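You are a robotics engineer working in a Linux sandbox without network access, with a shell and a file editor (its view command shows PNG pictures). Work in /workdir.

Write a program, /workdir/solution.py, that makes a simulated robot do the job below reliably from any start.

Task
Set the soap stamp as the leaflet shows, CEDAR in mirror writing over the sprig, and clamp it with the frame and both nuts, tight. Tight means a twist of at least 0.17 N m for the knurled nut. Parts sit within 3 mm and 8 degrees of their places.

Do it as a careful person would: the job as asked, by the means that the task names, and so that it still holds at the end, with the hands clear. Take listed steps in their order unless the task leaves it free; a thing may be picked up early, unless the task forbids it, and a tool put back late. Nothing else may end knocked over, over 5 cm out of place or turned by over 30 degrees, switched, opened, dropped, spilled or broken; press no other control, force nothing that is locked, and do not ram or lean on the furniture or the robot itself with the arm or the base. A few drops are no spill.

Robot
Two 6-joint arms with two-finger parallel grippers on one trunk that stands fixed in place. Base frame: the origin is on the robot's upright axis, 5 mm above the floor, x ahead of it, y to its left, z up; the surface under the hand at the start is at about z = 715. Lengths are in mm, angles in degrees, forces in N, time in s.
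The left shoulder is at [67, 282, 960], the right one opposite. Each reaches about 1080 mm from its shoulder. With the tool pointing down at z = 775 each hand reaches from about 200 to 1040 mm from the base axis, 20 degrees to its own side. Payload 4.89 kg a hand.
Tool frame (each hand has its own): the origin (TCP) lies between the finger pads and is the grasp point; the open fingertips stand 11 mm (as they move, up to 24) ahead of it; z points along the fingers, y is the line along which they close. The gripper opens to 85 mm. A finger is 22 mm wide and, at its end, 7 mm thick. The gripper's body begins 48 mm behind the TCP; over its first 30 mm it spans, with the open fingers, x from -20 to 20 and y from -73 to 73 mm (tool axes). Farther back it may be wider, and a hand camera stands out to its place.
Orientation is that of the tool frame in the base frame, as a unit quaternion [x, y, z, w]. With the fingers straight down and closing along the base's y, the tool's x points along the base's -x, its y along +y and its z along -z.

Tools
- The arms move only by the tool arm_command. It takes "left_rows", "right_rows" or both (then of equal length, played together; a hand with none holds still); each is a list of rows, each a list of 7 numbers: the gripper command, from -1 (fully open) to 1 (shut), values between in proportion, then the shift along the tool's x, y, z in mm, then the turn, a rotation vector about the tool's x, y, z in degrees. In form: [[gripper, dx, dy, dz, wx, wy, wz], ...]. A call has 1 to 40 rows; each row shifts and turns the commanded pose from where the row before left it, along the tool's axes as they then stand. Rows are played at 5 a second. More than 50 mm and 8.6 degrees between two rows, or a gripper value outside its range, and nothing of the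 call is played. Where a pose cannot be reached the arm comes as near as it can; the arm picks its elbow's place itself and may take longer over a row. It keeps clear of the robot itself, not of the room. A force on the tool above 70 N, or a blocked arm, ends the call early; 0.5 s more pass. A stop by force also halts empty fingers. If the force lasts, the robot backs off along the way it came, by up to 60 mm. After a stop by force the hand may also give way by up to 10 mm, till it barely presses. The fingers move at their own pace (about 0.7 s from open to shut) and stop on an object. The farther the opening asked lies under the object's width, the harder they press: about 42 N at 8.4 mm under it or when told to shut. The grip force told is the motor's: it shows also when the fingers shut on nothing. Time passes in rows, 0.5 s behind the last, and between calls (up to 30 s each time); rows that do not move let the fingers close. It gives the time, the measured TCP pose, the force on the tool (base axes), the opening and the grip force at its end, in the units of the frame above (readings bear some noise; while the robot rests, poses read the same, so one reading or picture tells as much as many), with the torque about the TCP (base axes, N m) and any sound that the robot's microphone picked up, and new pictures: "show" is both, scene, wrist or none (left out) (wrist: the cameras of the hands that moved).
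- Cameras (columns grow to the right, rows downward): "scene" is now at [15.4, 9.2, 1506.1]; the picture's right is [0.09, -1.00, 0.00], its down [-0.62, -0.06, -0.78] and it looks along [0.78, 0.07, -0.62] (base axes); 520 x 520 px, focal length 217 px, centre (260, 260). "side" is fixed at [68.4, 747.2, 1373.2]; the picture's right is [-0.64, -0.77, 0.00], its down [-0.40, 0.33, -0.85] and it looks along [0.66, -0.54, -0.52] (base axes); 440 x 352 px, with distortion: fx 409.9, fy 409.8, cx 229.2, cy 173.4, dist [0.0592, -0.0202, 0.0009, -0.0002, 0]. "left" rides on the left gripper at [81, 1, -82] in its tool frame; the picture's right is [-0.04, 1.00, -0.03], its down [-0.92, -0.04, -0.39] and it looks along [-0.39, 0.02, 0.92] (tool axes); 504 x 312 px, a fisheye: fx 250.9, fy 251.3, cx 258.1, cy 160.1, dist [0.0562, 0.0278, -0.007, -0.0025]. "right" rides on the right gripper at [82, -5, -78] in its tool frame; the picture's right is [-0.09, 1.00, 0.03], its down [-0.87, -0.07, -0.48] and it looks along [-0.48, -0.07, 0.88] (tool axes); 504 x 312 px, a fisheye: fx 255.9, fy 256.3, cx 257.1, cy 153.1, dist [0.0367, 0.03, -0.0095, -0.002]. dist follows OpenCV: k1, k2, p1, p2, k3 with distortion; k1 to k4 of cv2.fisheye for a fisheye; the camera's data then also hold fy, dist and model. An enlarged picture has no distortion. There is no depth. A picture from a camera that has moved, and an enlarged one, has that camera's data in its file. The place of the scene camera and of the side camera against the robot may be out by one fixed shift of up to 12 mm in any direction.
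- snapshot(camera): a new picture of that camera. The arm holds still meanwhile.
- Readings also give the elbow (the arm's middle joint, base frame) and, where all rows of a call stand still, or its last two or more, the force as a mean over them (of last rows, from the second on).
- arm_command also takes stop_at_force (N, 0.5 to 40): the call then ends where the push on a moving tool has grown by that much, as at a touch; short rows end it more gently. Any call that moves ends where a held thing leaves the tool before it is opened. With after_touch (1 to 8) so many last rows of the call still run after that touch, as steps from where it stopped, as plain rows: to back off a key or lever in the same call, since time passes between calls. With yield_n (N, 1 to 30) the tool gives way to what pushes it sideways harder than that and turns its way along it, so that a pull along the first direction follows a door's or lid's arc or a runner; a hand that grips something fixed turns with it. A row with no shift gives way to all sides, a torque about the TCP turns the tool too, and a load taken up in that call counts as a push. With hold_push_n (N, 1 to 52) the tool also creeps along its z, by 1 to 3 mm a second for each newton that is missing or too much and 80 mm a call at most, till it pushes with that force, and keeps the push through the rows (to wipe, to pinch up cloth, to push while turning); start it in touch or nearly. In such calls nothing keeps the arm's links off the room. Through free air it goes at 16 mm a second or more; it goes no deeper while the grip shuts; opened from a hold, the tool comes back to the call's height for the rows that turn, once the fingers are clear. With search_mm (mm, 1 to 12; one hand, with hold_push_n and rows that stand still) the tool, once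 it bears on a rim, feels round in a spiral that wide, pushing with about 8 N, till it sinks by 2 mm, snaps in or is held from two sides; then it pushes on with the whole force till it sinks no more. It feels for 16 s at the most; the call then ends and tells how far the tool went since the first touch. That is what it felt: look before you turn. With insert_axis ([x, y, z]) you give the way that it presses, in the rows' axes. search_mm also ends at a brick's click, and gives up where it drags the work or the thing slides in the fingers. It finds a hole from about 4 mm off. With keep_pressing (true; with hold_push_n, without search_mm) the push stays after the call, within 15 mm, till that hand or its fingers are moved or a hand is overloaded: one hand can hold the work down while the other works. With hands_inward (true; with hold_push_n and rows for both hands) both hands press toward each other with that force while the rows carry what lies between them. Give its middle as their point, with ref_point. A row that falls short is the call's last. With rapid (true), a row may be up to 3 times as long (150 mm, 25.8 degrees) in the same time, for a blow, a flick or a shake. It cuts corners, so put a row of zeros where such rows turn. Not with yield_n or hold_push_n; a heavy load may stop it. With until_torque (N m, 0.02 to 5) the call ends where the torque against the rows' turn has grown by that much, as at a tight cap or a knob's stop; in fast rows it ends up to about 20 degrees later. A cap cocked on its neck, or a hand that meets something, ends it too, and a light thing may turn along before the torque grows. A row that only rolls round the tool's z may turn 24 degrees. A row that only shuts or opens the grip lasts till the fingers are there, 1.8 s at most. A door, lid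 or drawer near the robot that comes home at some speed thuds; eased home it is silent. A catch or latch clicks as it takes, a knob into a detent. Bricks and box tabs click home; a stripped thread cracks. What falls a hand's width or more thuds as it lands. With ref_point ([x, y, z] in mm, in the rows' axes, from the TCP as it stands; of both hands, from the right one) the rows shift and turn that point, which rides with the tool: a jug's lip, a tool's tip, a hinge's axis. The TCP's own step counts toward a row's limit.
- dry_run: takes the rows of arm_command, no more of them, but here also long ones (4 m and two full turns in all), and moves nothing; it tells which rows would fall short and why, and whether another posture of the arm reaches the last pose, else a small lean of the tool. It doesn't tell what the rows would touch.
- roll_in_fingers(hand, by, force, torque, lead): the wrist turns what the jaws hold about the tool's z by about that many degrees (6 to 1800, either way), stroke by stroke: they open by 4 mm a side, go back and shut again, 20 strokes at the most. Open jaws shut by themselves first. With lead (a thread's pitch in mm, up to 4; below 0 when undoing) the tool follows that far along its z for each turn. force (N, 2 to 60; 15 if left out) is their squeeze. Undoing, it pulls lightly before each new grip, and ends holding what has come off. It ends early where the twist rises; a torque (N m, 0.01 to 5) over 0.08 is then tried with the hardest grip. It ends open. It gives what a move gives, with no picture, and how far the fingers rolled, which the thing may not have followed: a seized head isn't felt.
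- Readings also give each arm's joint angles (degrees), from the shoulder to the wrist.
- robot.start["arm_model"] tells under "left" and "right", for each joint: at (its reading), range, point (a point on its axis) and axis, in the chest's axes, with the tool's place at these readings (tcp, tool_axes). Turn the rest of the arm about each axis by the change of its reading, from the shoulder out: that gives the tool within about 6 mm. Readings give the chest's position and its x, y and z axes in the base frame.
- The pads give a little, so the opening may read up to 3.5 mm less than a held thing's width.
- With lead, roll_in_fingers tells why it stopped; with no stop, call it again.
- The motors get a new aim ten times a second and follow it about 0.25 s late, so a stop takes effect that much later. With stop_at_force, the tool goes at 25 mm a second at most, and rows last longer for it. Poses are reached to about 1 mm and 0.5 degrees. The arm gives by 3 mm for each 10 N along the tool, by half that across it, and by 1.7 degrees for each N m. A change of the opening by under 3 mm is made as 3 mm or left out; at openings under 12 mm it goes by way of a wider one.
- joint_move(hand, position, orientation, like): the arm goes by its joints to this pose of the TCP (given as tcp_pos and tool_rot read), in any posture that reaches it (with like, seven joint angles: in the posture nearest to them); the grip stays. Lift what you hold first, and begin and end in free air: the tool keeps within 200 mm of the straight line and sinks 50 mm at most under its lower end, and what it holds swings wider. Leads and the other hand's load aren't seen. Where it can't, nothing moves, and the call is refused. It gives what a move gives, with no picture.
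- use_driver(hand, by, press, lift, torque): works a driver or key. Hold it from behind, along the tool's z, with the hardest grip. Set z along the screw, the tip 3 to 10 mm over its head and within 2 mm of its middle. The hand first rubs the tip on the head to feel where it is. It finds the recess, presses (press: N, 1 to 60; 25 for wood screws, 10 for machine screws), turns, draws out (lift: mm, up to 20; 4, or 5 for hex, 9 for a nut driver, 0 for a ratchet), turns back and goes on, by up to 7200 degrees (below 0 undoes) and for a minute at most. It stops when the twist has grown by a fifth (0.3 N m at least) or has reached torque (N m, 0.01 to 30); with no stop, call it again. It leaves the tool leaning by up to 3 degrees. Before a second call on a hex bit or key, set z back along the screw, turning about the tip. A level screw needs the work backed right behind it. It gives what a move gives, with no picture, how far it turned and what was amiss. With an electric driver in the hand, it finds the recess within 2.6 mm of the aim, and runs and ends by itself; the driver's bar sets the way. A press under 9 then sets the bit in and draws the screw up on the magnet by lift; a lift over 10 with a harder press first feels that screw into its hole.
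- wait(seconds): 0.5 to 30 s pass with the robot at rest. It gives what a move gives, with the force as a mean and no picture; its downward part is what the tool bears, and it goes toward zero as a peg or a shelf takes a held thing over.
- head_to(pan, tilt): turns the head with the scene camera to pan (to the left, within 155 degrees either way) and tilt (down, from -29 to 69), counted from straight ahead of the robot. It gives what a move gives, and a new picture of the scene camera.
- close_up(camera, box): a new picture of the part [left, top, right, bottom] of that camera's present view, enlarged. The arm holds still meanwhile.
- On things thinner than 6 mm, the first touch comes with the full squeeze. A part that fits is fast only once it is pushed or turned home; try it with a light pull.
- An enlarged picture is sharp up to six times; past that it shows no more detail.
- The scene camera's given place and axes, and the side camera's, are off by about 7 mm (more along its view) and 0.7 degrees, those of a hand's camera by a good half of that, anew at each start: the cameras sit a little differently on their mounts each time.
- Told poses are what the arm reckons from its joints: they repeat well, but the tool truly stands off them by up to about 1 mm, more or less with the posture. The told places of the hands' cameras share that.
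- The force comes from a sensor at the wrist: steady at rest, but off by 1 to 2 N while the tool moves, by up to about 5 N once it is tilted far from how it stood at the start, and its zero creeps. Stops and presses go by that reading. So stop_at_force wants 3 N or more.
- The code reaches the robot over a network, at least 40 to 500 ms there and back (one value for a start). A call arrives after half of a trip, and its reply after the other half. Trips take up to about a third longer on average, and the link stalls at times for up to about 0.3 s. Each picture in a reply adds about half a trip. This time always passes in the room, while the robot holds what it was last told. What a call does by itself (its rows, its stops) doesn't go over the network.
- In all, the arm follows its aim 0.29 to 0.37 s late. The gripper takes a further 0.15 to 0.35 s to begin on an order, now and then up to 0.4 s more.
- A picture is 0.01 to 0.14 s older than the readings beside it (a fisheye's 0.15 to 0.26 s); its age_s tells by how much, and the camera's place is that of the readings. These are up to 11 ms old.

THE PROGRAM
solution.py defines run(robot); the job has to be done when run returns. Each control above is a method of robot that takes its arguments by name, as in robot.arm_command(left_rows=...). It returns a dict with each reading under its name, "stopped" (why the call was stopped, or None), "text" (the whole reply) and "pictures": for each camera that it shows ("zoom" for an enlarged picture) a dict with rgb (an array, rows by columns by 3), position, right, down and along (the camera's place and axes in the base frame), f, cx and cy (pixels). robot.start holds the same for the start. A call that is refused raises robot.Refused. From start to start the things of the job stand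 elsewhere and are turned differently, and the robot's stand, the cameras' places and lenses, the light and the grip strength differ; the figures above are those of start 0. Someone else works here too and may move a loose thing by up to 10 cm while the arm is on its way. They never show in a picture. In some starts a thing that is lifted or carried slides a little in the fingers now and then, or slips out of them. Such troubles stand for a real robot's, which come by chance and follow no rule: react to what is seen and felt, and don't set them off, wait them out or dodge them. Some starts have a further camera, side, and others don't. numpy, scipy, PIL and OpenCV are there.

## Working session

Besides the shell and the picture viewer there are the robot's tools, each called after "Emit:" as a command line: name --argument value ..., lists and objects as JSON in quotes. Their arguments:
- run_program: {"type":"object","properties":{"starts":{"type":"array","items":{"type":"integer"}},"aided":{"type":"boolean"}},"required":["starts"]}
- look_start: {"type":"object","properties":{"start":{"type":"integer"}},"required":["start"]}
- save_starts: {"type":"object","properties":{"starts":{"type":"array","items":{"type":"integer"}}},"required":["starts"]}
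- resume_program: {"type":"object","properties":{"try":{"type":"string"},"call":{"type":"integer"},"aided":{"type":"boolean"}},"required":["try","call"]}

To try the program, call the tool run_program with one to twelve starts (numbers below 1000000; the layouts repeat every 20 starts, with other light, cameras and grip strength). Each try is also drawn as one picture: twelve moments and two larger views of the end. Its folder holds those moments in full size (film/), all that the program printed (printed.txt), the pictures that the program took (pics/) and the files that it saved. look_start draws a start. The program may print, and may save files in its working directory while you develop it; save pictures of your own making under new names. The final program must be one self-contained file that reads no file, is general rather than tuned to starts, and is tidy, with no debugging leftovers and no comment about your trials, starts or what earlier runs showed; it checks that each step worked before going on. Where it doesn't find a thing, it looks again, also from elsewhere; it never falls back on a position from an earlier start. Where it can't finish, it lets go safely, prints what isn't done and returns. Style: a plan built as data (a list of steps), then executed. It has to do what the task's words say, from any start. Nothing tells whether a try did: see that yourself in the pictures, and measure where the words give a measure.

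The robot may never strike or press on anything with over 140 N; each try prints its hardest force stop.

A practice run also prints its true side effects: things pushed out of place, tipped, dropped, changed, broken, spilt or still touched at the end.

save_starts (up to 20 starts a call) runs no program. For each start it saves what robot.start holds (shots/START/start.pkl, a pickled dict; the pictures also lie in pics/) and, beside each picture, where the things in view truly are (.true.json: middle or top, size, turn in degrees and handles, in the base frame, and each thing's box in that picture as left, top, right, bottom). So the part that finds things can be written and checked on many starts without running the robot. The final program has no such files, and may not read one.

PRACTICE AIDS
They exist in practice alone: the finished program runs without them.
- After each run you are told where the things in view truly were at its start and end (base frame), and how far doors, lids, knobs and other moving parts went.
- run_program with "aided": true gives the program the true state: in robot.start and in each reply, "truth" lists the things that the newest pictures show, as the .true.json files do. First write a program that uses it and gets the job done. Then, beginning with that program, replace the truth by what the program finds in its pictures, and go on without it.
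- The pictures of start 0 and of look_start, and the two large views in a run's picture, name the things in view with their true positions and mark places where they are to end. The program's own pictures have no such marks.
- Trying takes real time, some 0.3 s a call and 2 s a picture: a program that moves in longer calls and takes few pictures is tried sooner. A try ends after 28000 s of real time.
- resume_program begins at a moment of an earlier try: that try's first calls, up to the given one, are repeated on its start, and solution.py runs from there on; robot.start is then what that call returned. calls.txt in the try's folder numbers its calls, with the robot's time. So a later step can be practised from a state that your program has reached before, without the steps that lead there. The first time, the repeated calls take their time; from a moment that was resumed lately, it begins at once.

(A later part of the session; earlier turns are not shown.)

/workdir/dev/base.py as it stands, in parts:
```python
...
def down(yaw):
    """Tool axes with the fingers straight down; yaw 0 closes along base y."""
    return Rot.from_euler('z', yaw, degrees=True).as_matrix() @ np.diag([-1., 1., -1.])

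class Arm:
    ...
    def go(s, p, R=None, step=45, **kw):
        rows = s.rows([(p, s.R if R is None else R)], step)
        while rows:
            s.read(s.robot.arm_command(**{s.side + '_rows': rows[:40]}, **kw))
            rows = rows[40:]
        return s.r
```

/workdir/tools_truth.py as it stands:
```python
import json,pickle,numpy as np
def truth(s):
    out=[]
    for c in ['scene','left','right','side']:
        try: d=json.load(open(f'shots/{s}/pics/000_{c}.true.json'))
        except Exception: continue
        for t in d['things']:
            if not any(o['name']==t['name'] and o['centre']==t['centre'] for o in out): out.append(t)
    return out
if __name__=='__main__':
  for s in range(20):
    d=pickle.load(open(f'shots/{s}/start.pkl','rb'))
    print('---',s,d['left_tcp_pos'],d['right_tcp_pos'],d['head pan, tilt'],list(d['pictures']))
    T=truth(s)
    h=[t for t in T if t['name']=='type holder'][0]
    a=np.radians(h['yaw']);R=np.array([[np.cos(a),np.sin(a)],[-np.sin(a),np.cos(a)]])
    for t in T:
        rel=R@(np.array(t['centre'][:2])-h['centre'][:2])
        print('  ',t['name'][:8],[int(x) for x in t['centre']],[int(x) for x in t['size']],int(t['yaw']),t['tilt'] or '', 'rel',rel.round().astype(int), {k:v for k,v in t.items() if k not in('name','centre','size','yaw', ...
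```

Emit:
run_program --starts '[0]' --aided true

```text
start 0: the program ran to its end; ended at 18 s after 15 calls; force stops 0; side effects: none; picture: runs/003_start0/film.png
truly, at the start (base frame, mm): letter block middle [739.0, 313.0, 743.0], turned -144.0 degrees; letter block middle [631.0, 196.0, 743.0], turned -161.0 degrees; letter block middle [734.0, 468.0, 743.0], turned -46.0 degrees; letter block middle [623.0, 418.0, 743.0], turned 136.0 degrees; letter block middle [779.0, 285.0, 743.0], turned -27.0 degrees; sprig block middle [596.0, -144.0, 743.0], turned -85.0 degrees; clamp frame middle [753.0, -158.0, 743.0], turned 85.0 degrees; knurled nut middle [678.0, -178.0, 732.0], turned 179.0 degrees; knurled nut middle [662.0, -370.0, 721.0], turned 157.0 degrees; type holder middle [678.0, 82.0, 746.0], turned -86.0 degrees; type board middle [678.0, 82.0, 727.0], turned -86.0 degrees; stamp leaflet middle [894.0, 453.0, 848.0], turned -86.0 degrees; cedar block middle [869.0, 199.0, 725.0], turned 113.0 degrees
truly, at the end (base frame, mm): letter block middle [739.0, 313.0, 743.0], turned -144.0 degrees; letter block middle [631.0, 196.0, 743.0], turned -161.0 degrees; letter block middle [734.0, 468.0, 743.0], turned -46.0 degrees; letter block middle [623.0, 418.0, 743.0], turned 136.0 degrees; letter block middle [779.0, 285.0, 743.0], turned -27.0 degrees; sprig block middle [596.0, -144.0, 743.0], turned -85.0 degrees; clamp frame middle [753.0, -158.0, 743.0], turned 85.0 degrees; knurled nut middle [678.0, -178.0, 732.0], turned 179.0 degrees; knurled nut middle [662.0, -370.0, 721.0], turned 157.0 degrees; cedar block middle [869.0, 199.0, 725.0], turned 113.0 degrees; stamp leaflet middle [894.0, 453.0, 848.0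], turned -86.0 degrees; type holder middle [678.0, 82.0, 746.0], turned -86.0 degrees; type board middle [678.0, 82.0, 727.0], turned -86.0 degrees; teal t-shirt middle [936.0, 3.0, 748.0], its own corners (two of the hem, then the upper outer ends) [[1012.0, 17.0, 717.0], [954.0, -4.0, 717.0], [907.0, 92.0, 716.0], [1004.0, -63.0, 716.0]], the middle of its top edge [854.0, 34.0, 722.0], 20% lying open; folded red t-shirt middle [987.0, -243.0, 730.0]; folded yellow t-shirt middle [994.0, -247.0, 750.0]
taken
5.78 times; it has an f, cx and cy of its own
{'position': array([  15.4,    9.2, 1506.1]), 'right': array([ 0.0907, -0.9959,  0.    ]), 'down': array([-0.6187, -0.0564, -0.7836]), 'along': array([ 0.7804,  0.0711, -0.6212]), 'f': 1252.3, 'cx': 647.1, 'cy': 332.2, 'age_s': 0.102, 'rgb': (520, 520, 3)}
time_s: 5.8
left_tcp_pos: [449.5, 599.8, 1000.2]
left_tool_rot: [0.0, 1.0, 0.0, 0.0]
left_wrist_force: [0.0, -0.1, -0.2]
left_moment: [0.03, -0.02, 0.0]
left_finger_gap: 85.1
left_finger_force: 0.1
left_joint angles: [-43.0, -8.0, 0.0, 118.7, 110.7, 90.0, -42.9]
left_elbow: [22.0, 375.1, 1380.9]
right_tcp_pos: [659.4, 82.5, 860.4]
right_tool_rot: [0.0, 1.0, -0.002, -0.001]
right_wrist_force: [0.3, -0.3, 0.3]
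right_moment: [0.05, 0.04, 0.0]
right_finger_gap: 85.1
right_finger_force: 0.1
right_joint angles: [30.1, 46.6, 0.0, 65.8, 112.2, 90.1, 30.1]
right_elbow: [324.0, -258.9, 1251.9]
right joints allow a turn about the tool's z of: [140.0, -200.0]
chest position: [-0.1, 0.0, 960.0]
chest axes: [[1.0, 0.0001, 0.0001], [-0.0001, 1.0, 0.0], [-0.0001, 0.0, 1.0]]
head pan, tilt: [5.2, 38.4]
1.69 times; it has an f, cx and cy of its own
{'position': array([578.5,  76.5, 938. ]), 'right': array([ 0.093 ,  0.9953, -0.0284]), 'down': array([ 0.8742, -0.0679,  0.4809]), 'along': array([ 0.4767, -0.0695, -0.8763]), 'f': 433.6, 'cx': 245.1, 'cy': 237.2, 'age_s': 0.224, 'rgb': (504, 504, 3)}
{'position': array([578.5,  76.5, 938.1]), 'right': array([ 0.093 ,  0.9953, -0.0284]), 'down': array([ 0.8741, -0.068 ,  0.481 ]), 'along': array([ 0.4768, -0.0695, -0.8762]), 'f': 154.6, 'cx': 261.9, 'cy': 247.7, 'age_s': 0.202, 'rgb': (504, 504, 3)}
```

```bash
cd /workdir; ls -R runs/003_start0; cat runs/003_start0/calls.txt | cut -c1-200
```

```text
runs/003_start0:
calls.txt
film
film.png
pics
printed.txt
solution.py

runs/003_start0/film:
00_0s.png
01_0s.png
02_3s.png
03_3s.png
04_3s.png
05_9s.png
06_9s.png
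07_15s.png
08_15s.png
09_15s.png
10_18s.png
11_18s.png

runs/003_start0/pics:
000_left.json
000_left.png
000_right.json
000_right.png
000_scene.json
000_scene.png
000_side.json
000_side.png
002_scene.json
002_scene.png
003_zoom.json
003_zoom.png
004_right.json
004_right.png
005_zoom.json
005_zoom.png
006_zoom.json
006_zoom.png
007_right.json
007_right.png
009_zoom.json
009_zoom.png
010_left.json
010_left.png
011_zoom.json
011_zoom.png
012_zoom.json
012_zoom.png
013_zoom.json
013_zoom.png
014_zoom.json
014_zoom.png
016_left.json
016_left.png
017_zoom.json
017_zoom.png
1 2.2 s arm_command
2 2.6 s snapshot
3 3.2 s close_up
4 5.8 s arm_command
5 6.3 s close_up
6 6.9 s close_up
7 9.5 s arm_command
8 10.0 s close_up
9 12.7 s arm_command
10 13.3 s close_up
11 13.8 s close_up
12 14.4 s close_up
13 14.9 s close_up
14 17.3 s arm_command
15 17.9 s close_up
```

```bash
cd /workdir && cat > dev/mont.py <<'EOF'
import sys
from PIL import Image
def mont(files,out,cols=3,size=None):
    ims=[Image.open(f).convert('RGB') if isinstance(f,str) else f for f in files]
    if size: ims=[i.resize((size,int(i.size[1]*size/i.size[0])),Image.LANCZOS) for i in ims]
    w=max(i.size[0] for i in ims);h=max(i.size[1] for i in ims)
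    W=Image.new('RGB',(w*min(cols,len(ims)),h*((len(ims)+cols-1)//cols)))
    for k,i in enumerate(ims): W.paste(i,((k%cols)*w,(k//cols)*h))
    W.save(out)
if __name__=='__main__':
    mont(sys.argv[4:],sys.argv[1],int(sys.argv[2]),int(sys.argv[3]) or None)
EOF
cd runs/003_start0/pics; python3 /workdir/dev/mont.py /workdir/pics/m.png 3 0 003_zoom.png 004_right.png 005_zoom.png 009_zoom.png 010_left.png 017_zoom.png;  python3 /workdir/dev/mont.py /workdir/pics/m2.png 2 0 011_zoom.png 012_zoom.png 013_zoom.png 014_zoom.png; python3 -c "
from PIL import Image
Image.open('/workdir/pics/m2.png').rotate(180).save('/workdir/pics/m2.png')"
```

```text
(no output)
```

View /workdir/pics/m.png

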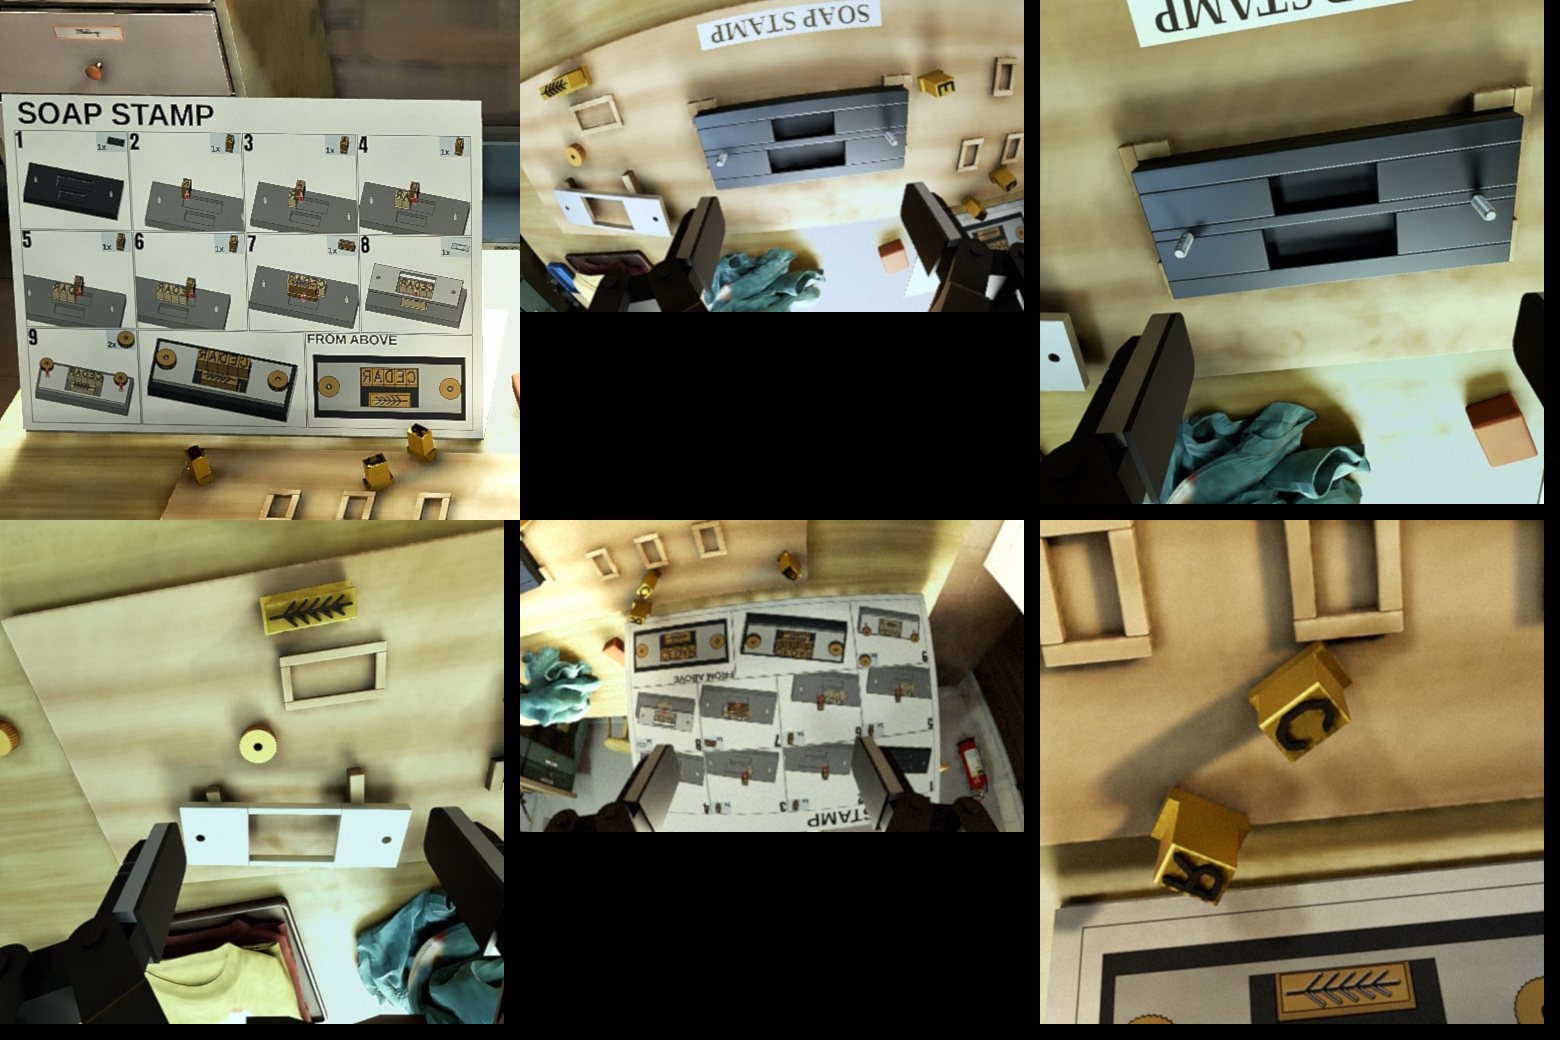

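View /workdir/pics/m2.png

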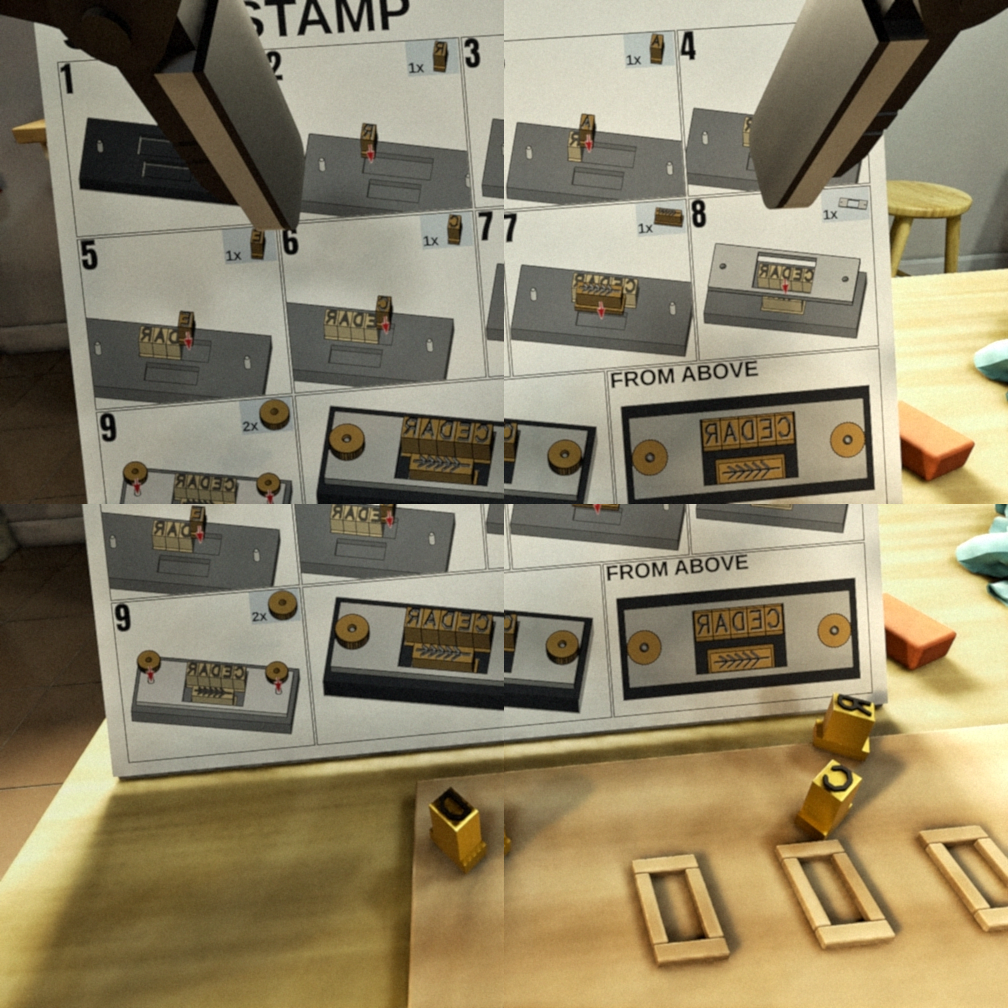

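```bash
cd /workdir && cat > /tmp/t.py <<'EOF'
import sys; sys.path.insert(0,'/workdir')
from tools_truth import *
for s in range(20):
    d=pickle.load(open(f'shots/{s}/start.pkl','rb'))
    T=truth(s)
    m=d['arm_model']; c=np.array(d['chest position'])
    bl=np.array(m['left']['point'][0])+c; br=np.array(m['right']['point'][0])+c
    o=[]
    for t in T:
        if t['name'] in('type holder','letter block','sprig block','clamp frame','knurled nut'):
            p=np.array(t['centre'])
            l,r=np.linalg.norm((p-bl)[:2]),np.linalg.norm((p-br)[:2])
            o.append(f"{t['name'][:2]}{l:.0f}/{r:.0f}" if t['name'][0]=='t' else f"{t['name'][0]}{min(l,r):.0f}{'L' if l<r else 'R'}")
    cams=[]
    for h in('left','right'):
        P=d['pictures'][h]; cams.append(((P['position']-d[h+'_tcp_pos'])*[-1,1,-1]).round().astype(int).tolist()+[round(float(np.degrees(np.arcsin(P['along'][0])))),round(P['f'])])
    print(s,bl,d['chest axes'][0],' '.join(o),cams)
EOF
python3 /tmp/t.py
```

```text
0 [ 60. 420. 960.] [1.0, 0.0, 0.0] l687L l613L l676L l563L l732L s603R c741R k664R k604R ty704/796 [[80, 1, -83, 23, 251], [81, -6, -77, 28, 256]]
1 [ 60. 420. 960.] [1.0, 0.0, 0.0] l917L l798L l863L l729L l891L s741R c904R k815R k768R ty902/944 [[84, -4, -83, 26, 266], [73, -3, -77, 30, 272]]
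2 [ 60. 420. 960.] [1.0, -0.0001, 0.0] l910L l751L l874L l751L l908L s714R c838R k628R k743R ty954/857 [[82, -4, -83, 24, 273], [85, 0, -83, 27, 268]]
3 [ 60.2 420.  959.8] [1.0, -0.0002, 0.0] l889L l792L l840L l783L l937L s625R c872R k717R k755R ty892/913 [[74, -6, -78, 29, 257], [82, -4, -83, 30, 268]]
4 [ 60.1 420.  960. ] [1.0, -0.0002, 0.0] l781L l714L l706L l567L l747L s571R c751R k680R k606R ty761/794 [[76, 0, -85, 23, 260], [84, 1, -83, 22, 251]]
5 [ 60.  420.  960.1] [1.0, -0.0005, 0.0] l810L l711L l826L l713L l860L s582R c729R k547R k542R ty828/792 [[82, -4, -79, 30, 273], [84, 3, -82, 26, 258]]
6 [ 59.8 420.  959.9] [1.0, 0.0, 0.0] l906L l763R l898L l664L l900L s757R c831R k829R k588R [[85, 3, -85, 23, 250], [79, 0, -77, 24, 262]]
7 [ 60.  420.1 960. ] [1.0, 0.0, 0.0] l888L l868R l831L l712L l868L s768R c947R k872R k876R [[80, -2, -82, 25, 255], [76, 2, -83, 25, 266]]
8 [ 60.  420.  960.1] [1.0, 0.0, 0.0] l772L l650R l788L l709L l736L s561R c715R k502R k658R ty791/790 [[83, 5, -82, 24, 266], [82, 4, -78, 21, 256]]
9 [ 59.9 420.1 959.9] [1.0, 0.0, 0.0] l775L l707L l811L l680L l832L s575R c708R k558R k470R ty791/779 [[82, -2, -82, 24, 259], [82, 2, -81, 25, 254]]
10 [ 60.  419.9 959.9] [1.0, 0.0001, 0.0] l869L l759R l850L l673L l878L s606R c803R k652R k604R ty858/856 [[74, -4, -81, 25, 250], [81, 6, -77, 23, 266]]
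11 [ 60.  420.  959.8] [1.0, 0.0001, 0.0] l690L l579L l782L l615L l809L s576R c736R k660R k559R ty794/776 [[77, -4, -81, 24, 245], [76, 5, -77, 27, 265]]
12 [ 60.2 419.9 959.9] [1.0, -0.0004, 0.0] l812L l853L l837L l671L l859L s649R c748R k614R k588R ty825/859 [[84, -5, -82, 30, 273], [77, -6, -80, 29, 251]]
13 [ 60.  420.1 959.9] [1.0, -0.0001, 0.0] l898L l843L l900L l730L l911L s865R c967R k856R k813R [[81, 5, -80, 22, 271], [75, 4, -81, 27, 256]]
14 [ 60.  419.8 959.8] [1.0, -0.0004, 0.0] l739L l708L l709L l587L l719L s602R c760R k685R k497R ty835/758 [[76, -1, -79, 23, 249], [73, 4, -76, 25, 261]]
15 [ 60.1 420.  960. ] [1.0, 0.0003, 0.0] l822L l710L l799L l600L l842L s697R c775R k658R k555R ty844/802 [[84, 5, -83, 21, 254], [75, 5, -78, 27, 252]]
16 [ 59.9 420.  960. ] [1.0, 0.0002, 0.0] l763L l714L l843L l730L l815L s738R c915R k870R k783R ty837/942 [[82, 0, -80, 30, 246], [75, -2, -80, 29, 260]]
17 [ 59.9 420.  959.8] [1.0, 0.0, 0.0] l767L l666R l814L l642L l730L s522R c693R k604R k645R ty784/779 [[83, -3, -81, 26, 257], [84, -2, -80, 24, 267]]
18 [ 60.  420.1 959.8] [1.0, -0.0002, 0.0] l791L l917L l794L l731L l874L s608R c800R k636R k733R ty855/812 [[80, 4, -82, 23, 274], [84, 0, -82, 23, 272]]
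19 [ 60.1 420.2 960. ] [1.0, -0.0002, 0.0] l757L l866L l799L l534L l674L s547R c738R k610R k645R ty809/755 [[81, -2, -78, 29, 249], [81, -4, -78, 25, 272]]
```

```bash
cd /workdir && cat >> dev/base.py <<'EOF'

def cam_axes(p):
    return np.column_stack([p['right'], p['down'], p['along']])

SHOTS = []
def zoom_at(arm, target, radius, tag):
    robot = arm.robot
    P = robot.start['pictures'][arm.side]
    R0 = Rot.from_quat(robot.start[arm.side + '_tool_rot']).as_matrix()
    t = R0.T @ (P['position'] - robot.start[arm.side + '_tcp_pos']); C = R0.T @ cam_axes(P)
    x = (arm.R @ C).T @ (np.asarray(target) - arm.p - arm.R @ t)
    c = x[:2] / x[2]; h = radius * np.linalg.norm(x) / x[2] ** 2
    pts = np.array([[c + [-h, -h], c + [h, h]]])
    K = np.array([[P['f'], 0, P['cx']], [0, P['fy'], P['cy']], [0, 0, 1]])
    b = cv2.fisheye.distortPoints(pts, K, P['dist']).ravel()
    b = np.clip(b, 0, [504, 312, 504, 312])
    z = robot.close_up(camera=arm.side, box=[float(v) for v in b])['pictures']['zoom']
    SHOTS.append(dict(z, tag=tag, side=arm.side, tcp=arm.p, R=arm.R, box=b, gap=arm.gap))
    return z

def look(arm, target, dist, yaw, lean, radius, tag):
    """lean: angle of the camera's axis from the vertical"""
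    robot = arm.robot
    P = robot.start['pictures'][arm.side]
    R0 = Rot.from_quat(robot.start[arm.side + '_tool_rot']).as_matrix()
    t = R0.T @ (P['position'] - robot.start[arm.side + '_tcp_pos']); C = R0.T @ cam_axes(P)
    own = np.degrees(np.arcsin(-C[0, 2]))
    R = down(yaw) @ Rot.from_euler('y', own - lean, degrees=True).as_matrix()
    p = np.asarray(target) - dist * (R @ C)[:, 2] - R @ t
    r = arm.go(p, R)
    if r['stopped'] or np.linalg.norm(arm.p - p) > 3: print('look', tag, r['stopped'], arm.p - p)
    robot.wait(seconds=0.5)
    return zoom_at(arm, target, radius, tag)
EOF
cat dev/base.py > solution.py; cat >> solution.py <<'EOF'

def run(robot):
    L, R = Arm(robot, 'left'), Arm(robot, 'right')
    T = robot.start['truth']
    print(T if not isinstance(T, list) else T[0])
    T = T['things'] if isinstance(T, dict) else T
    get = lambda n: [np.array(t['centre']) for t in T if t['name'] == n]
    H = get('type holder')[0]
    R.go([450, -600, 950], down(0))
    for yaw, lean in [(0, 25), (0, 45), (0, 5), (-90, 25), (-90, 45), (-170, 30), (80, 30)]:
        look(L, H, 230, yaw, lean, 105, 'holder')
        zoom_at(L, H, 45, 'pocket')
        zoom_at(L, H + [-5, 70, 5], 25, 'stud')
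    for k, c in enumerate(get('letter block')):
        for yaw, lean in [(0, 2), (0, 50), (-70, 50), (70, 50)]:
            look(L, c, 200, yaw, lean, 27, f'letter{k}')
    print(robot.dry_run(left_rows=[[-1, -800, 0, 0, 0, 0, 0]]))
    L.go([450, 600, 950], down(0))
    for yaw, lean in [(0, 25), (0, 45), (0, 5), (90, 25), (90, 45), (170, 30), (-80, 30)]:
        look(R, H, 230, yaw, lean, 105, 'holder')
    for n, rad in [('sprig block', 36), ('knurled nut', 22), ('clamp frame', 100)]:
        for yaw, lean in [(0, 2), (0, 50), (-70, 50), (70, 50)]:
            look(R, get(n)[0], 200, yaw, lean, rad, n[:5])
    R.go([500, 0, 850], down(90))
    robot.close_up(camera='scene', box=[200, 220, 360, 380])
    robot.close_up(camera='side', box=[240, 20, 440, 220])
    R.go([500, 0, 850], down(40))
    robot.close_up(camera='side', box=[240, 20, 440, 220])
    pickle.dump(SHOTS, open('shots.pkl', 'wb'))
EOF
```

```text
(no output)
```

Emit:
run_program --starts '[0]' --aided true

```text
start 0: the program ran to its end; ended at 250 s after 160 calls; force stops 0; side effects: none; picture: runs/004_start0/film.png
truly, at the start (base frame, mm): letter block middle [739.0, 313.0, 743.0], turned -144.0 degrees; letter block middle [631.0, 196.0, 743.0], turned -161.0 degrees; letter block middle [734.0, 468.0, 743.0], turned -46.0 degrees; letter block middle [623.0, 418.0, 743.0], turned 136.0 degrees; letter block middle [779.0, 285.0, 743.0], turned -27.0 degrees; sprig block middle [596.0, -144.0, 743.0], turned -85.0 degrees; clamp frame middle [753.0, -158.0, 743.0], turned 85.0 degrees; knurled nut middle [678.0, -178.0, 732.0], turned 179.0 degrees; knurled nut middle [662.0, -370.0, 721.0], turned 157.0 degrees; type holder middle [678.0, 82.0, 746.0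], turned -86.0 degrees; type board middle [678.0, 82.0, 727.0], turned -86.0 degrees; stamp leaflet middle [894.0, 453.0, 848.0], turned -86.0 degrees; cedar block middle [869.0, 199.0, 725.0], turned 113.0 degrees
truly, at the end (base frame, mm): letter block middle [739.0, 313.0, 743.0], turned -144.0 degrees; letter block middle [631.0, 196.0, 743.0], turned -161.0 degrees; letter block middle [734.0, 468.0, 743.0], turned -46.0 degrees; letter block middle [623.0, 418.0, 743.0], turned 136.0 degrees; letter block middle [779.0, 285.0, 743.0], turned -27.0 degrees; sprig block middle [596.0, -144.0, 743.0], turned -85.0 degrees; clamp frame middle [753.0, -158.0, 743.0], turned 85.0 degrees; knurled nut middle [678.0, -178.0, 732.0], turned 179.0 degrees; knurled nut middle [662.0, -370.0, 721.0], turned 157.0 degrees; type holder middle [678.0, 82.0, 746.0], turned -86.0 degrees; type board middle [678.0, 82.0, 727.0], turned -86.0 degrees; cedar block middle [869.0, 199.0, 725.0], turned 113.0 degrees; teal t-shirt middle [936.0, 3.0, 748.0], its own corners (two of the hem, then the upper outer ends) [[1012.0, 17.0, 717.0], [954.0, -4.0, 717.0], [907.0, 92.0, 716.0], [1004.0, -63.0, 716.0]], the middle of its top edge [854.0, 34.0, 722.0], 20% lying open
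ere)', 'truth': [{'name': 'letter block', 'centre': [739.0, 313.0, 743.0], 'size': [13.0, 24.0, 31.0], 'yaw': -144.0, 'tilt': 0, 'foot_top_z': [727.0, 759.0]}, {'name': 'letter block', 'centre': [631.0, 196.0, 743.0], 'size': [13.0, 24.0, 31.0], 'yaw': -161.0, 'tilt': 0, 'foot_top_z': [727.0, 759.0]}, {'name': 'letter block', 'centre': [734.0, 468.0, 743.0], 'size': [13.0, 24.0, 31.0], 'yaw': -46.0, 'tilt': 0, 'foot_top_z': [727.0, 759.0]}, {'name': 'letter block', 'centre': [623.0, 418.0, 743.0], 'size': [13.0, 24.0, 31.0], 'yaw': 136.0, 'tilt': 0, 'foot_top_z': [727.0, 759.0]}, {'name': 'letter block', 'centre': [779.0, 285.0, 743.0], 'size': [13.0, 24.0, 31.0], 'yaw': -27.0, 'tilt': 0, 'foot_top_z': [727.0, 759.0]}, {'name': 'sprig block', 'centre': [596.0, -144.0, 743.0], 'size': [49.0, 20.0, 31.0], 'yaw': -85.0, 'tilt': 0, 'foot_top_z': [727.0, 759.0]}, {'name': 'clamp frame', 'centre': [753.0, -158.0, 743.0], 'size': [167.0, 57.0, 8.0], 'yaw': 85.0, 'tilt': 0, 'foot_top_z': [739.0, 747.0]}, {'name': 'knurled nut', 'centre': [678.0, -178.0, 732.0], 'size': [25.0, 25.0, 11.0], 'yaw': 179.0, 'tilt': 0, 'foot_top_z': [727.0, 738.0]}, {'name': 'knurled nut', 'centre': [662.0, -370.0, 721.0], 'size': [25.0, 25.0, 11.0], 'yaw': 157.0, 'tilt': 0, 'foot_top_z': [715.0, 726.0]}, {'name': 'cedar block', 'centre': [869.0, 199.0, 725.0], 'size': [34.0, 51.0, 20.0], 'yaw': 113.0, 'tilt': 0, 'foot_top_z': [715.0, 736.0]}, {'name': 'type holder', 'centre': [678.0, 82.0, 746.0], 'size': [177.0, 75.0, 37.0], 'yaw': -86.0, 'tilt': 0, 'foot_top_z': [727.0, 764.0]}, {'name': 'type board', 'centre': [678.0, 82.0, 727.0], 'size': [806.0, 236.0, 24.0], 'yaw': -86.0, 'tilt': 0, 'foot_top_z': [715.0, 739.0]}, {'name': 'stamp leaflet', 'centre': [894.0, 453.0, 848.0], 'size': [420.0, 193.0,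 265.0], 'yaw': -86.0, 'tilt': 0, 'foot_top_z': [715.0, 981.0]}, {'name': 'teal t-shirt', 'centre': [936.0, 3.0, 748.0], 'corners': [[925.0, -93.0, 725.0], [1041.0, -45.0, 728.0], [912.0, 106.0, 717.0], [841.0, 36.0, 717.0]], 'top_z': 823.0, 'own_corners': [[1012.0, 17.0, 717.0], [954.0, -4.0, 717.0], [907.0, 92.0, 716.0], [1004.0, -63.0, 716.0]], 'lies_open': 0.2, 'neck': [854.0, 34.0, 722.0]}], 'pictures': {}}
look holder None [-0.81552261 -1.031      -3.42365134]
look holder None [  7.41313714 -41.64496484  -0.22541328]
look sprig None [ 74.45459898 199.76        32.30882174]
look sprig None [153.26822833 199.86        40.17762431]
look sprig None [101.52675941 166.67367231  40.37762431]
```

```bash
cd /workdir; grep -o "^{'[^[]*" runs/004_start0/printed.txt | cut -c1-900; cat runs/004_start0/calls.txt | sed -n '108,130p' | tr '\n' ';'; cat > /tmp/m.py <<'EOF'
import pickle,sys
sys.path.insert(0,'/workdir/dev')
from mont import mont
from PIL import Image
S=pickle.load(open('runs/004_start0/shots.pkl','rb'))
print([(i,s['tag']) for i,s in enumerate(S)])
mont([Image.fromarray(s['rgb']) for s in S if s['tag'][:3]=='let'],'pics/m.png',4,330)
mont([Image.fromarray(s['rgb']) for s in S if s['tag'] in('sprig','knurl','clamp')]+[Image.fromarray(S[i]['rgb']) for i in (4,5,7,13)],'pics/m2.png',4,400)
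EOF
python3 /tmp/m.py; ls runs/004_start0/pics | tail -6
```

```text
{'name': 'letter block', 'centre': 
{'stopped': None, 'text': 'left hand would fall short: row 1 (row 1: joint 3 at its end (1 is at the shoulder); short by 238.0 mm and 0.0 degrees; no clear posture reaches the last pose from here)', 'left hand would fall short': 'row 1 (row 1: joint 3 at its end (1 is at the shoulder); short by 238.0 mm and 0.0 degrees; no clear posture reaches the last pose from here)', 'truth': 
108 170.0 s arm_command;109 171.4 s wait;110 171.8 s close_up;111 173.6 s arm_command;112 174.9 s wait;113 175.3 s close_up;114 178.8 s arm_command;115 180.2 s wait;116 180.6 s close_up;117 182.8 s arm_command;118 184.2 s wait;119 184.6 s close_up;120 186.1 s arm_command;121 187.4 s wait;122 187.8 s close_up;123 189.3 s arm_command;124 190.7 s wait;125 191.0 s close_up;126 192.6 s arm_command;127 193.9 s wait;128 194.3 s close_up;129 199.1 s arm_command;130 200.5 s wait;[(0, 'holder'), (1, 'pocket'), (2, 'stud'), (3, 'holder'), (4, 'pocket'), (5, 'stud'), (6, 'holder'), (7, 'pocket'), (8, 'stud'), (9, 'holder'), (10, 'pocket'), (11, 'stud'), (12, 'holder'), (13, 'pocket'), (14, 'stud'), (15, 'holder'), (16, 'pocket'), (17, 'stud'), (18, 'holder'), (19, 'pocket'), (20, 'stud'), (21, 'letter0'), (22, 'letter0'), (23, 'letter0'), (24, 'letter0'), (25, 'letter1'), (26, 'letter1'), (27, 'letter1'), (28, 'letter1'), (29, 'letter2'), (30, 'letter2'), (31, 'letter2'), (32, 'letter2'), (33, 'letter3'), (34, 'letter3'), (35, 'letter3'), (36, 'letter3'), (37, 'letter4'), (38, 'letter4'), (39, 'letter4'), (40, 'letter4'), (41, 'holder'), (42, 'holder'), (43, 'holder'), (44, 'holder'), (45, 'holder'), (46, 'holder'), (47, 'holder'), (48, 'sprig'), (49, 'sprig'), (50, 'sprig'), (51, 'sprig'), (52, 'knurl'),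 (53, 'knurl'), (54, 'knurl'), (55, 'knurl'), (56, 'clamp'), (57, 'clamp'), (58, 'clamp'), (59, 'clamp')]
189_zoom.json
189_zoom.png
190_zoom.json
190_zoom.png
192_zoom.json
192_zoom.png
```

View /workdir/pics/m.png

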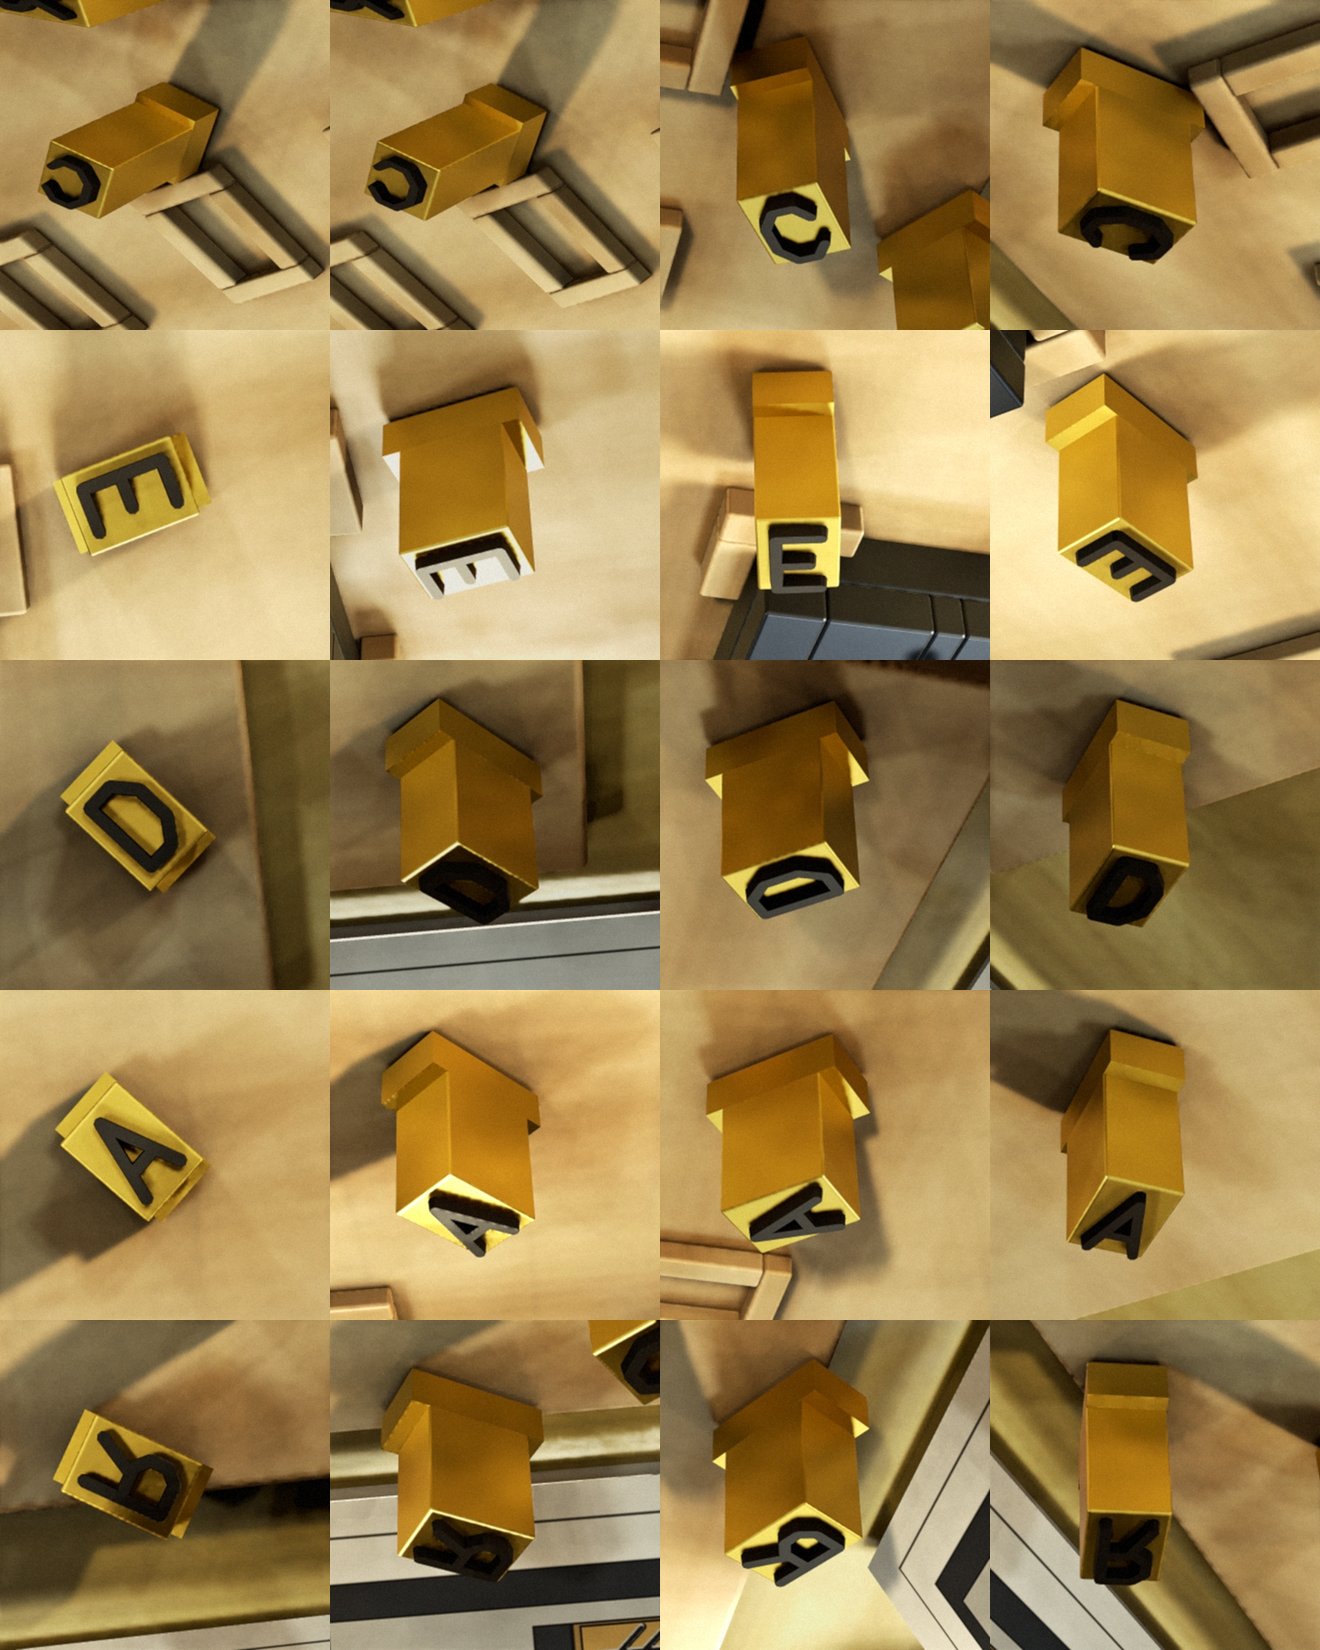

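View /workdir/pics/m2.png

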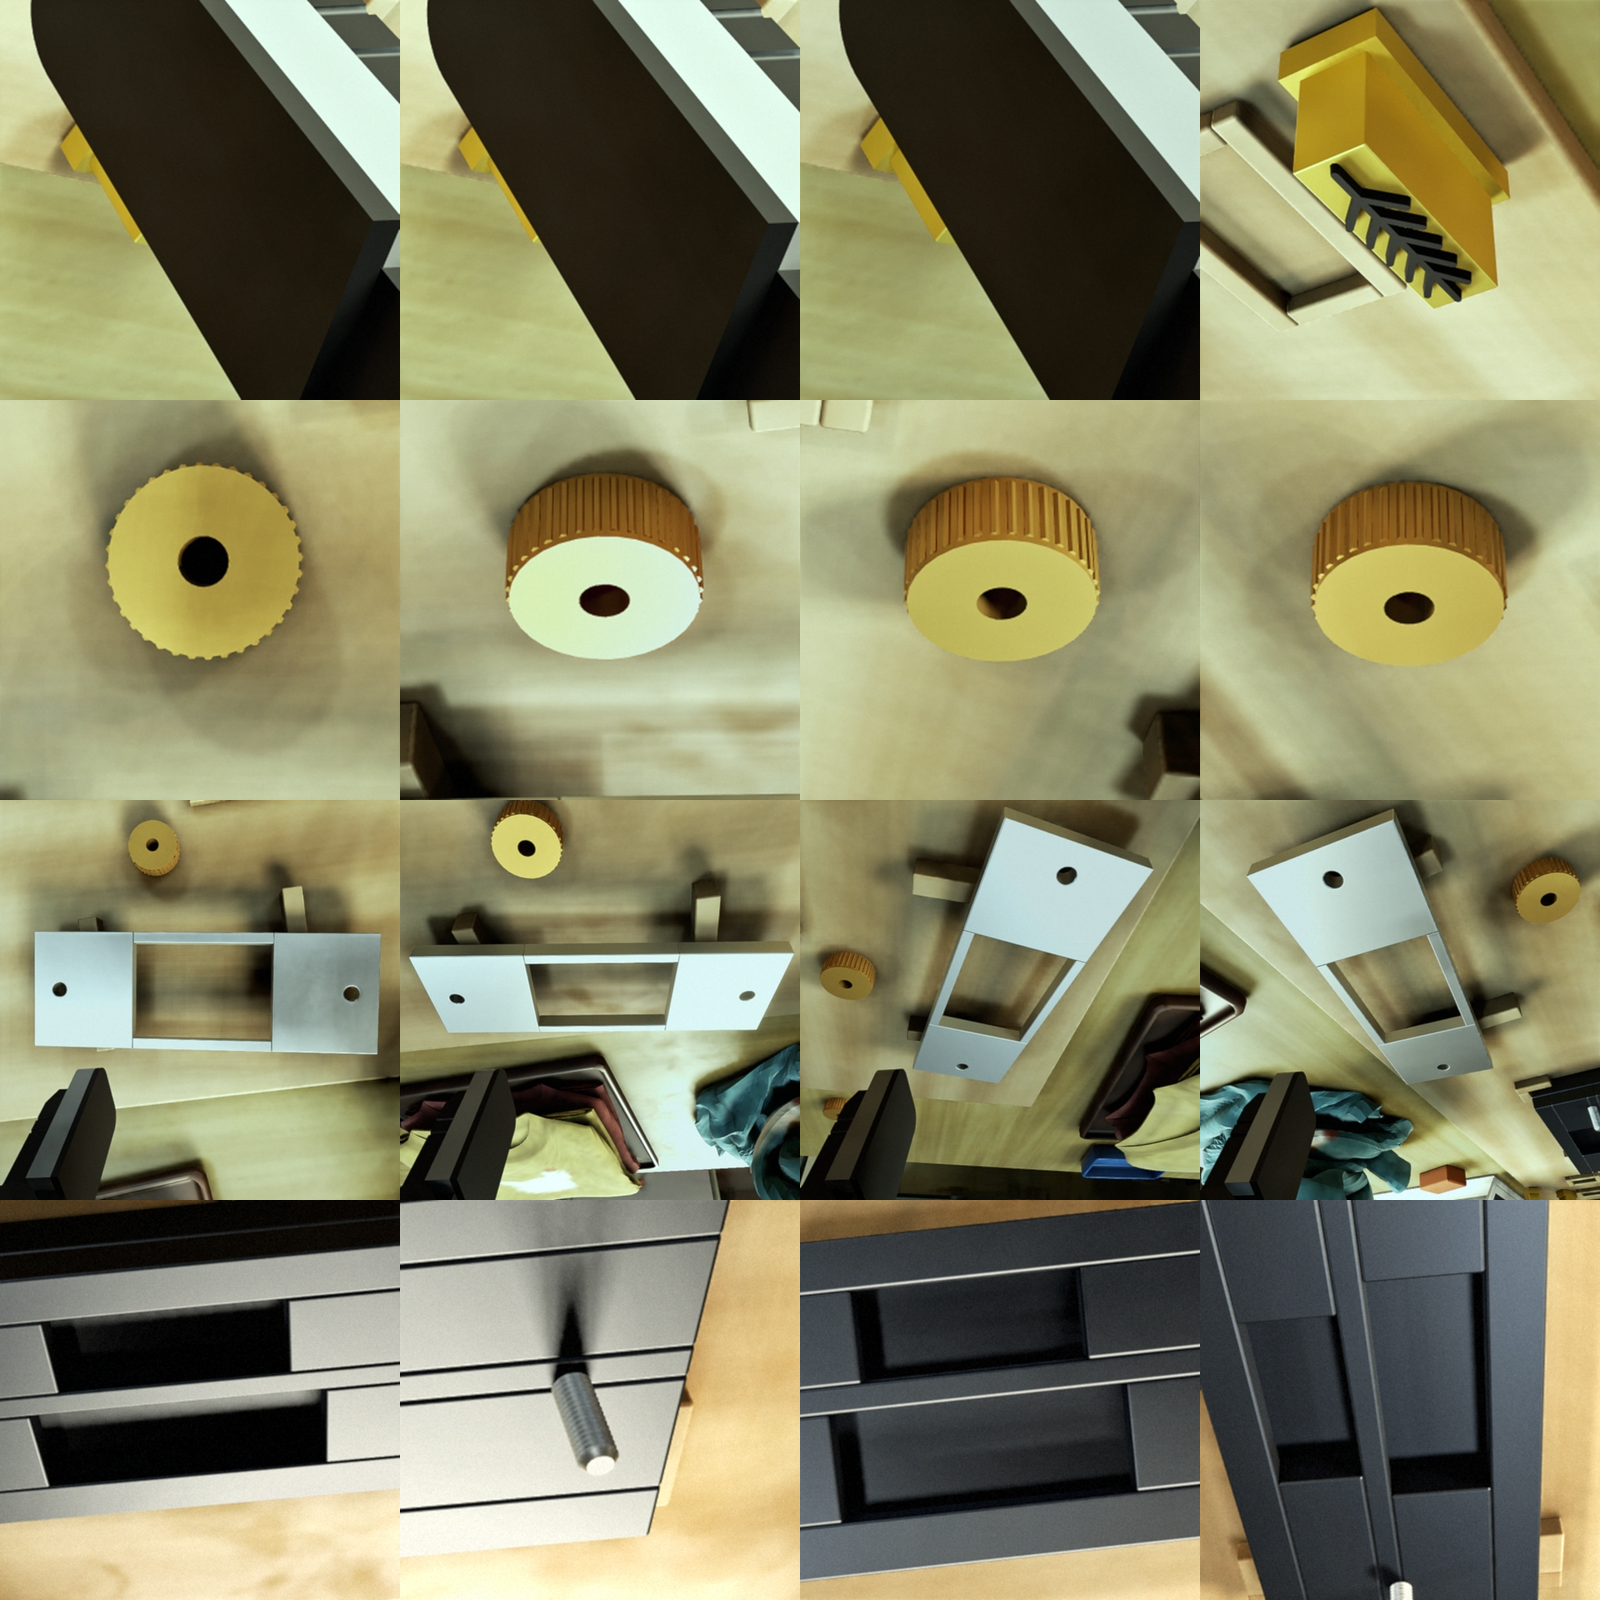

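```bash
cd /workdir/runs/004_start0/ && python3 /workdir/dev/mont.py /workdir/pics/m.png 3 0 pics/189_zoom.png pics/190_zoom.png pics/192_zoom.png; python3 -c "
from PIL import Image
print(Image.open('film.png').size)
import glob; print(Image.open(sorted(glob.glob('film/*'))[3]).size, sorted(glob.glob('film/*')))"
```

```text
(1280, 1000)
(640, 400) ['film/00_0s.png', 'film/01_18s.png', 'film/02_36s.png', 'film/03_55s.png', 'film/04_73s.png', 'film/05_89s.png', 'film/06_110s.png', 'film/07_132s.png', 'film/08_156s.png', 'film/09_184s.png', 'film/10_215s.png', 'film/11_250s.png']
```

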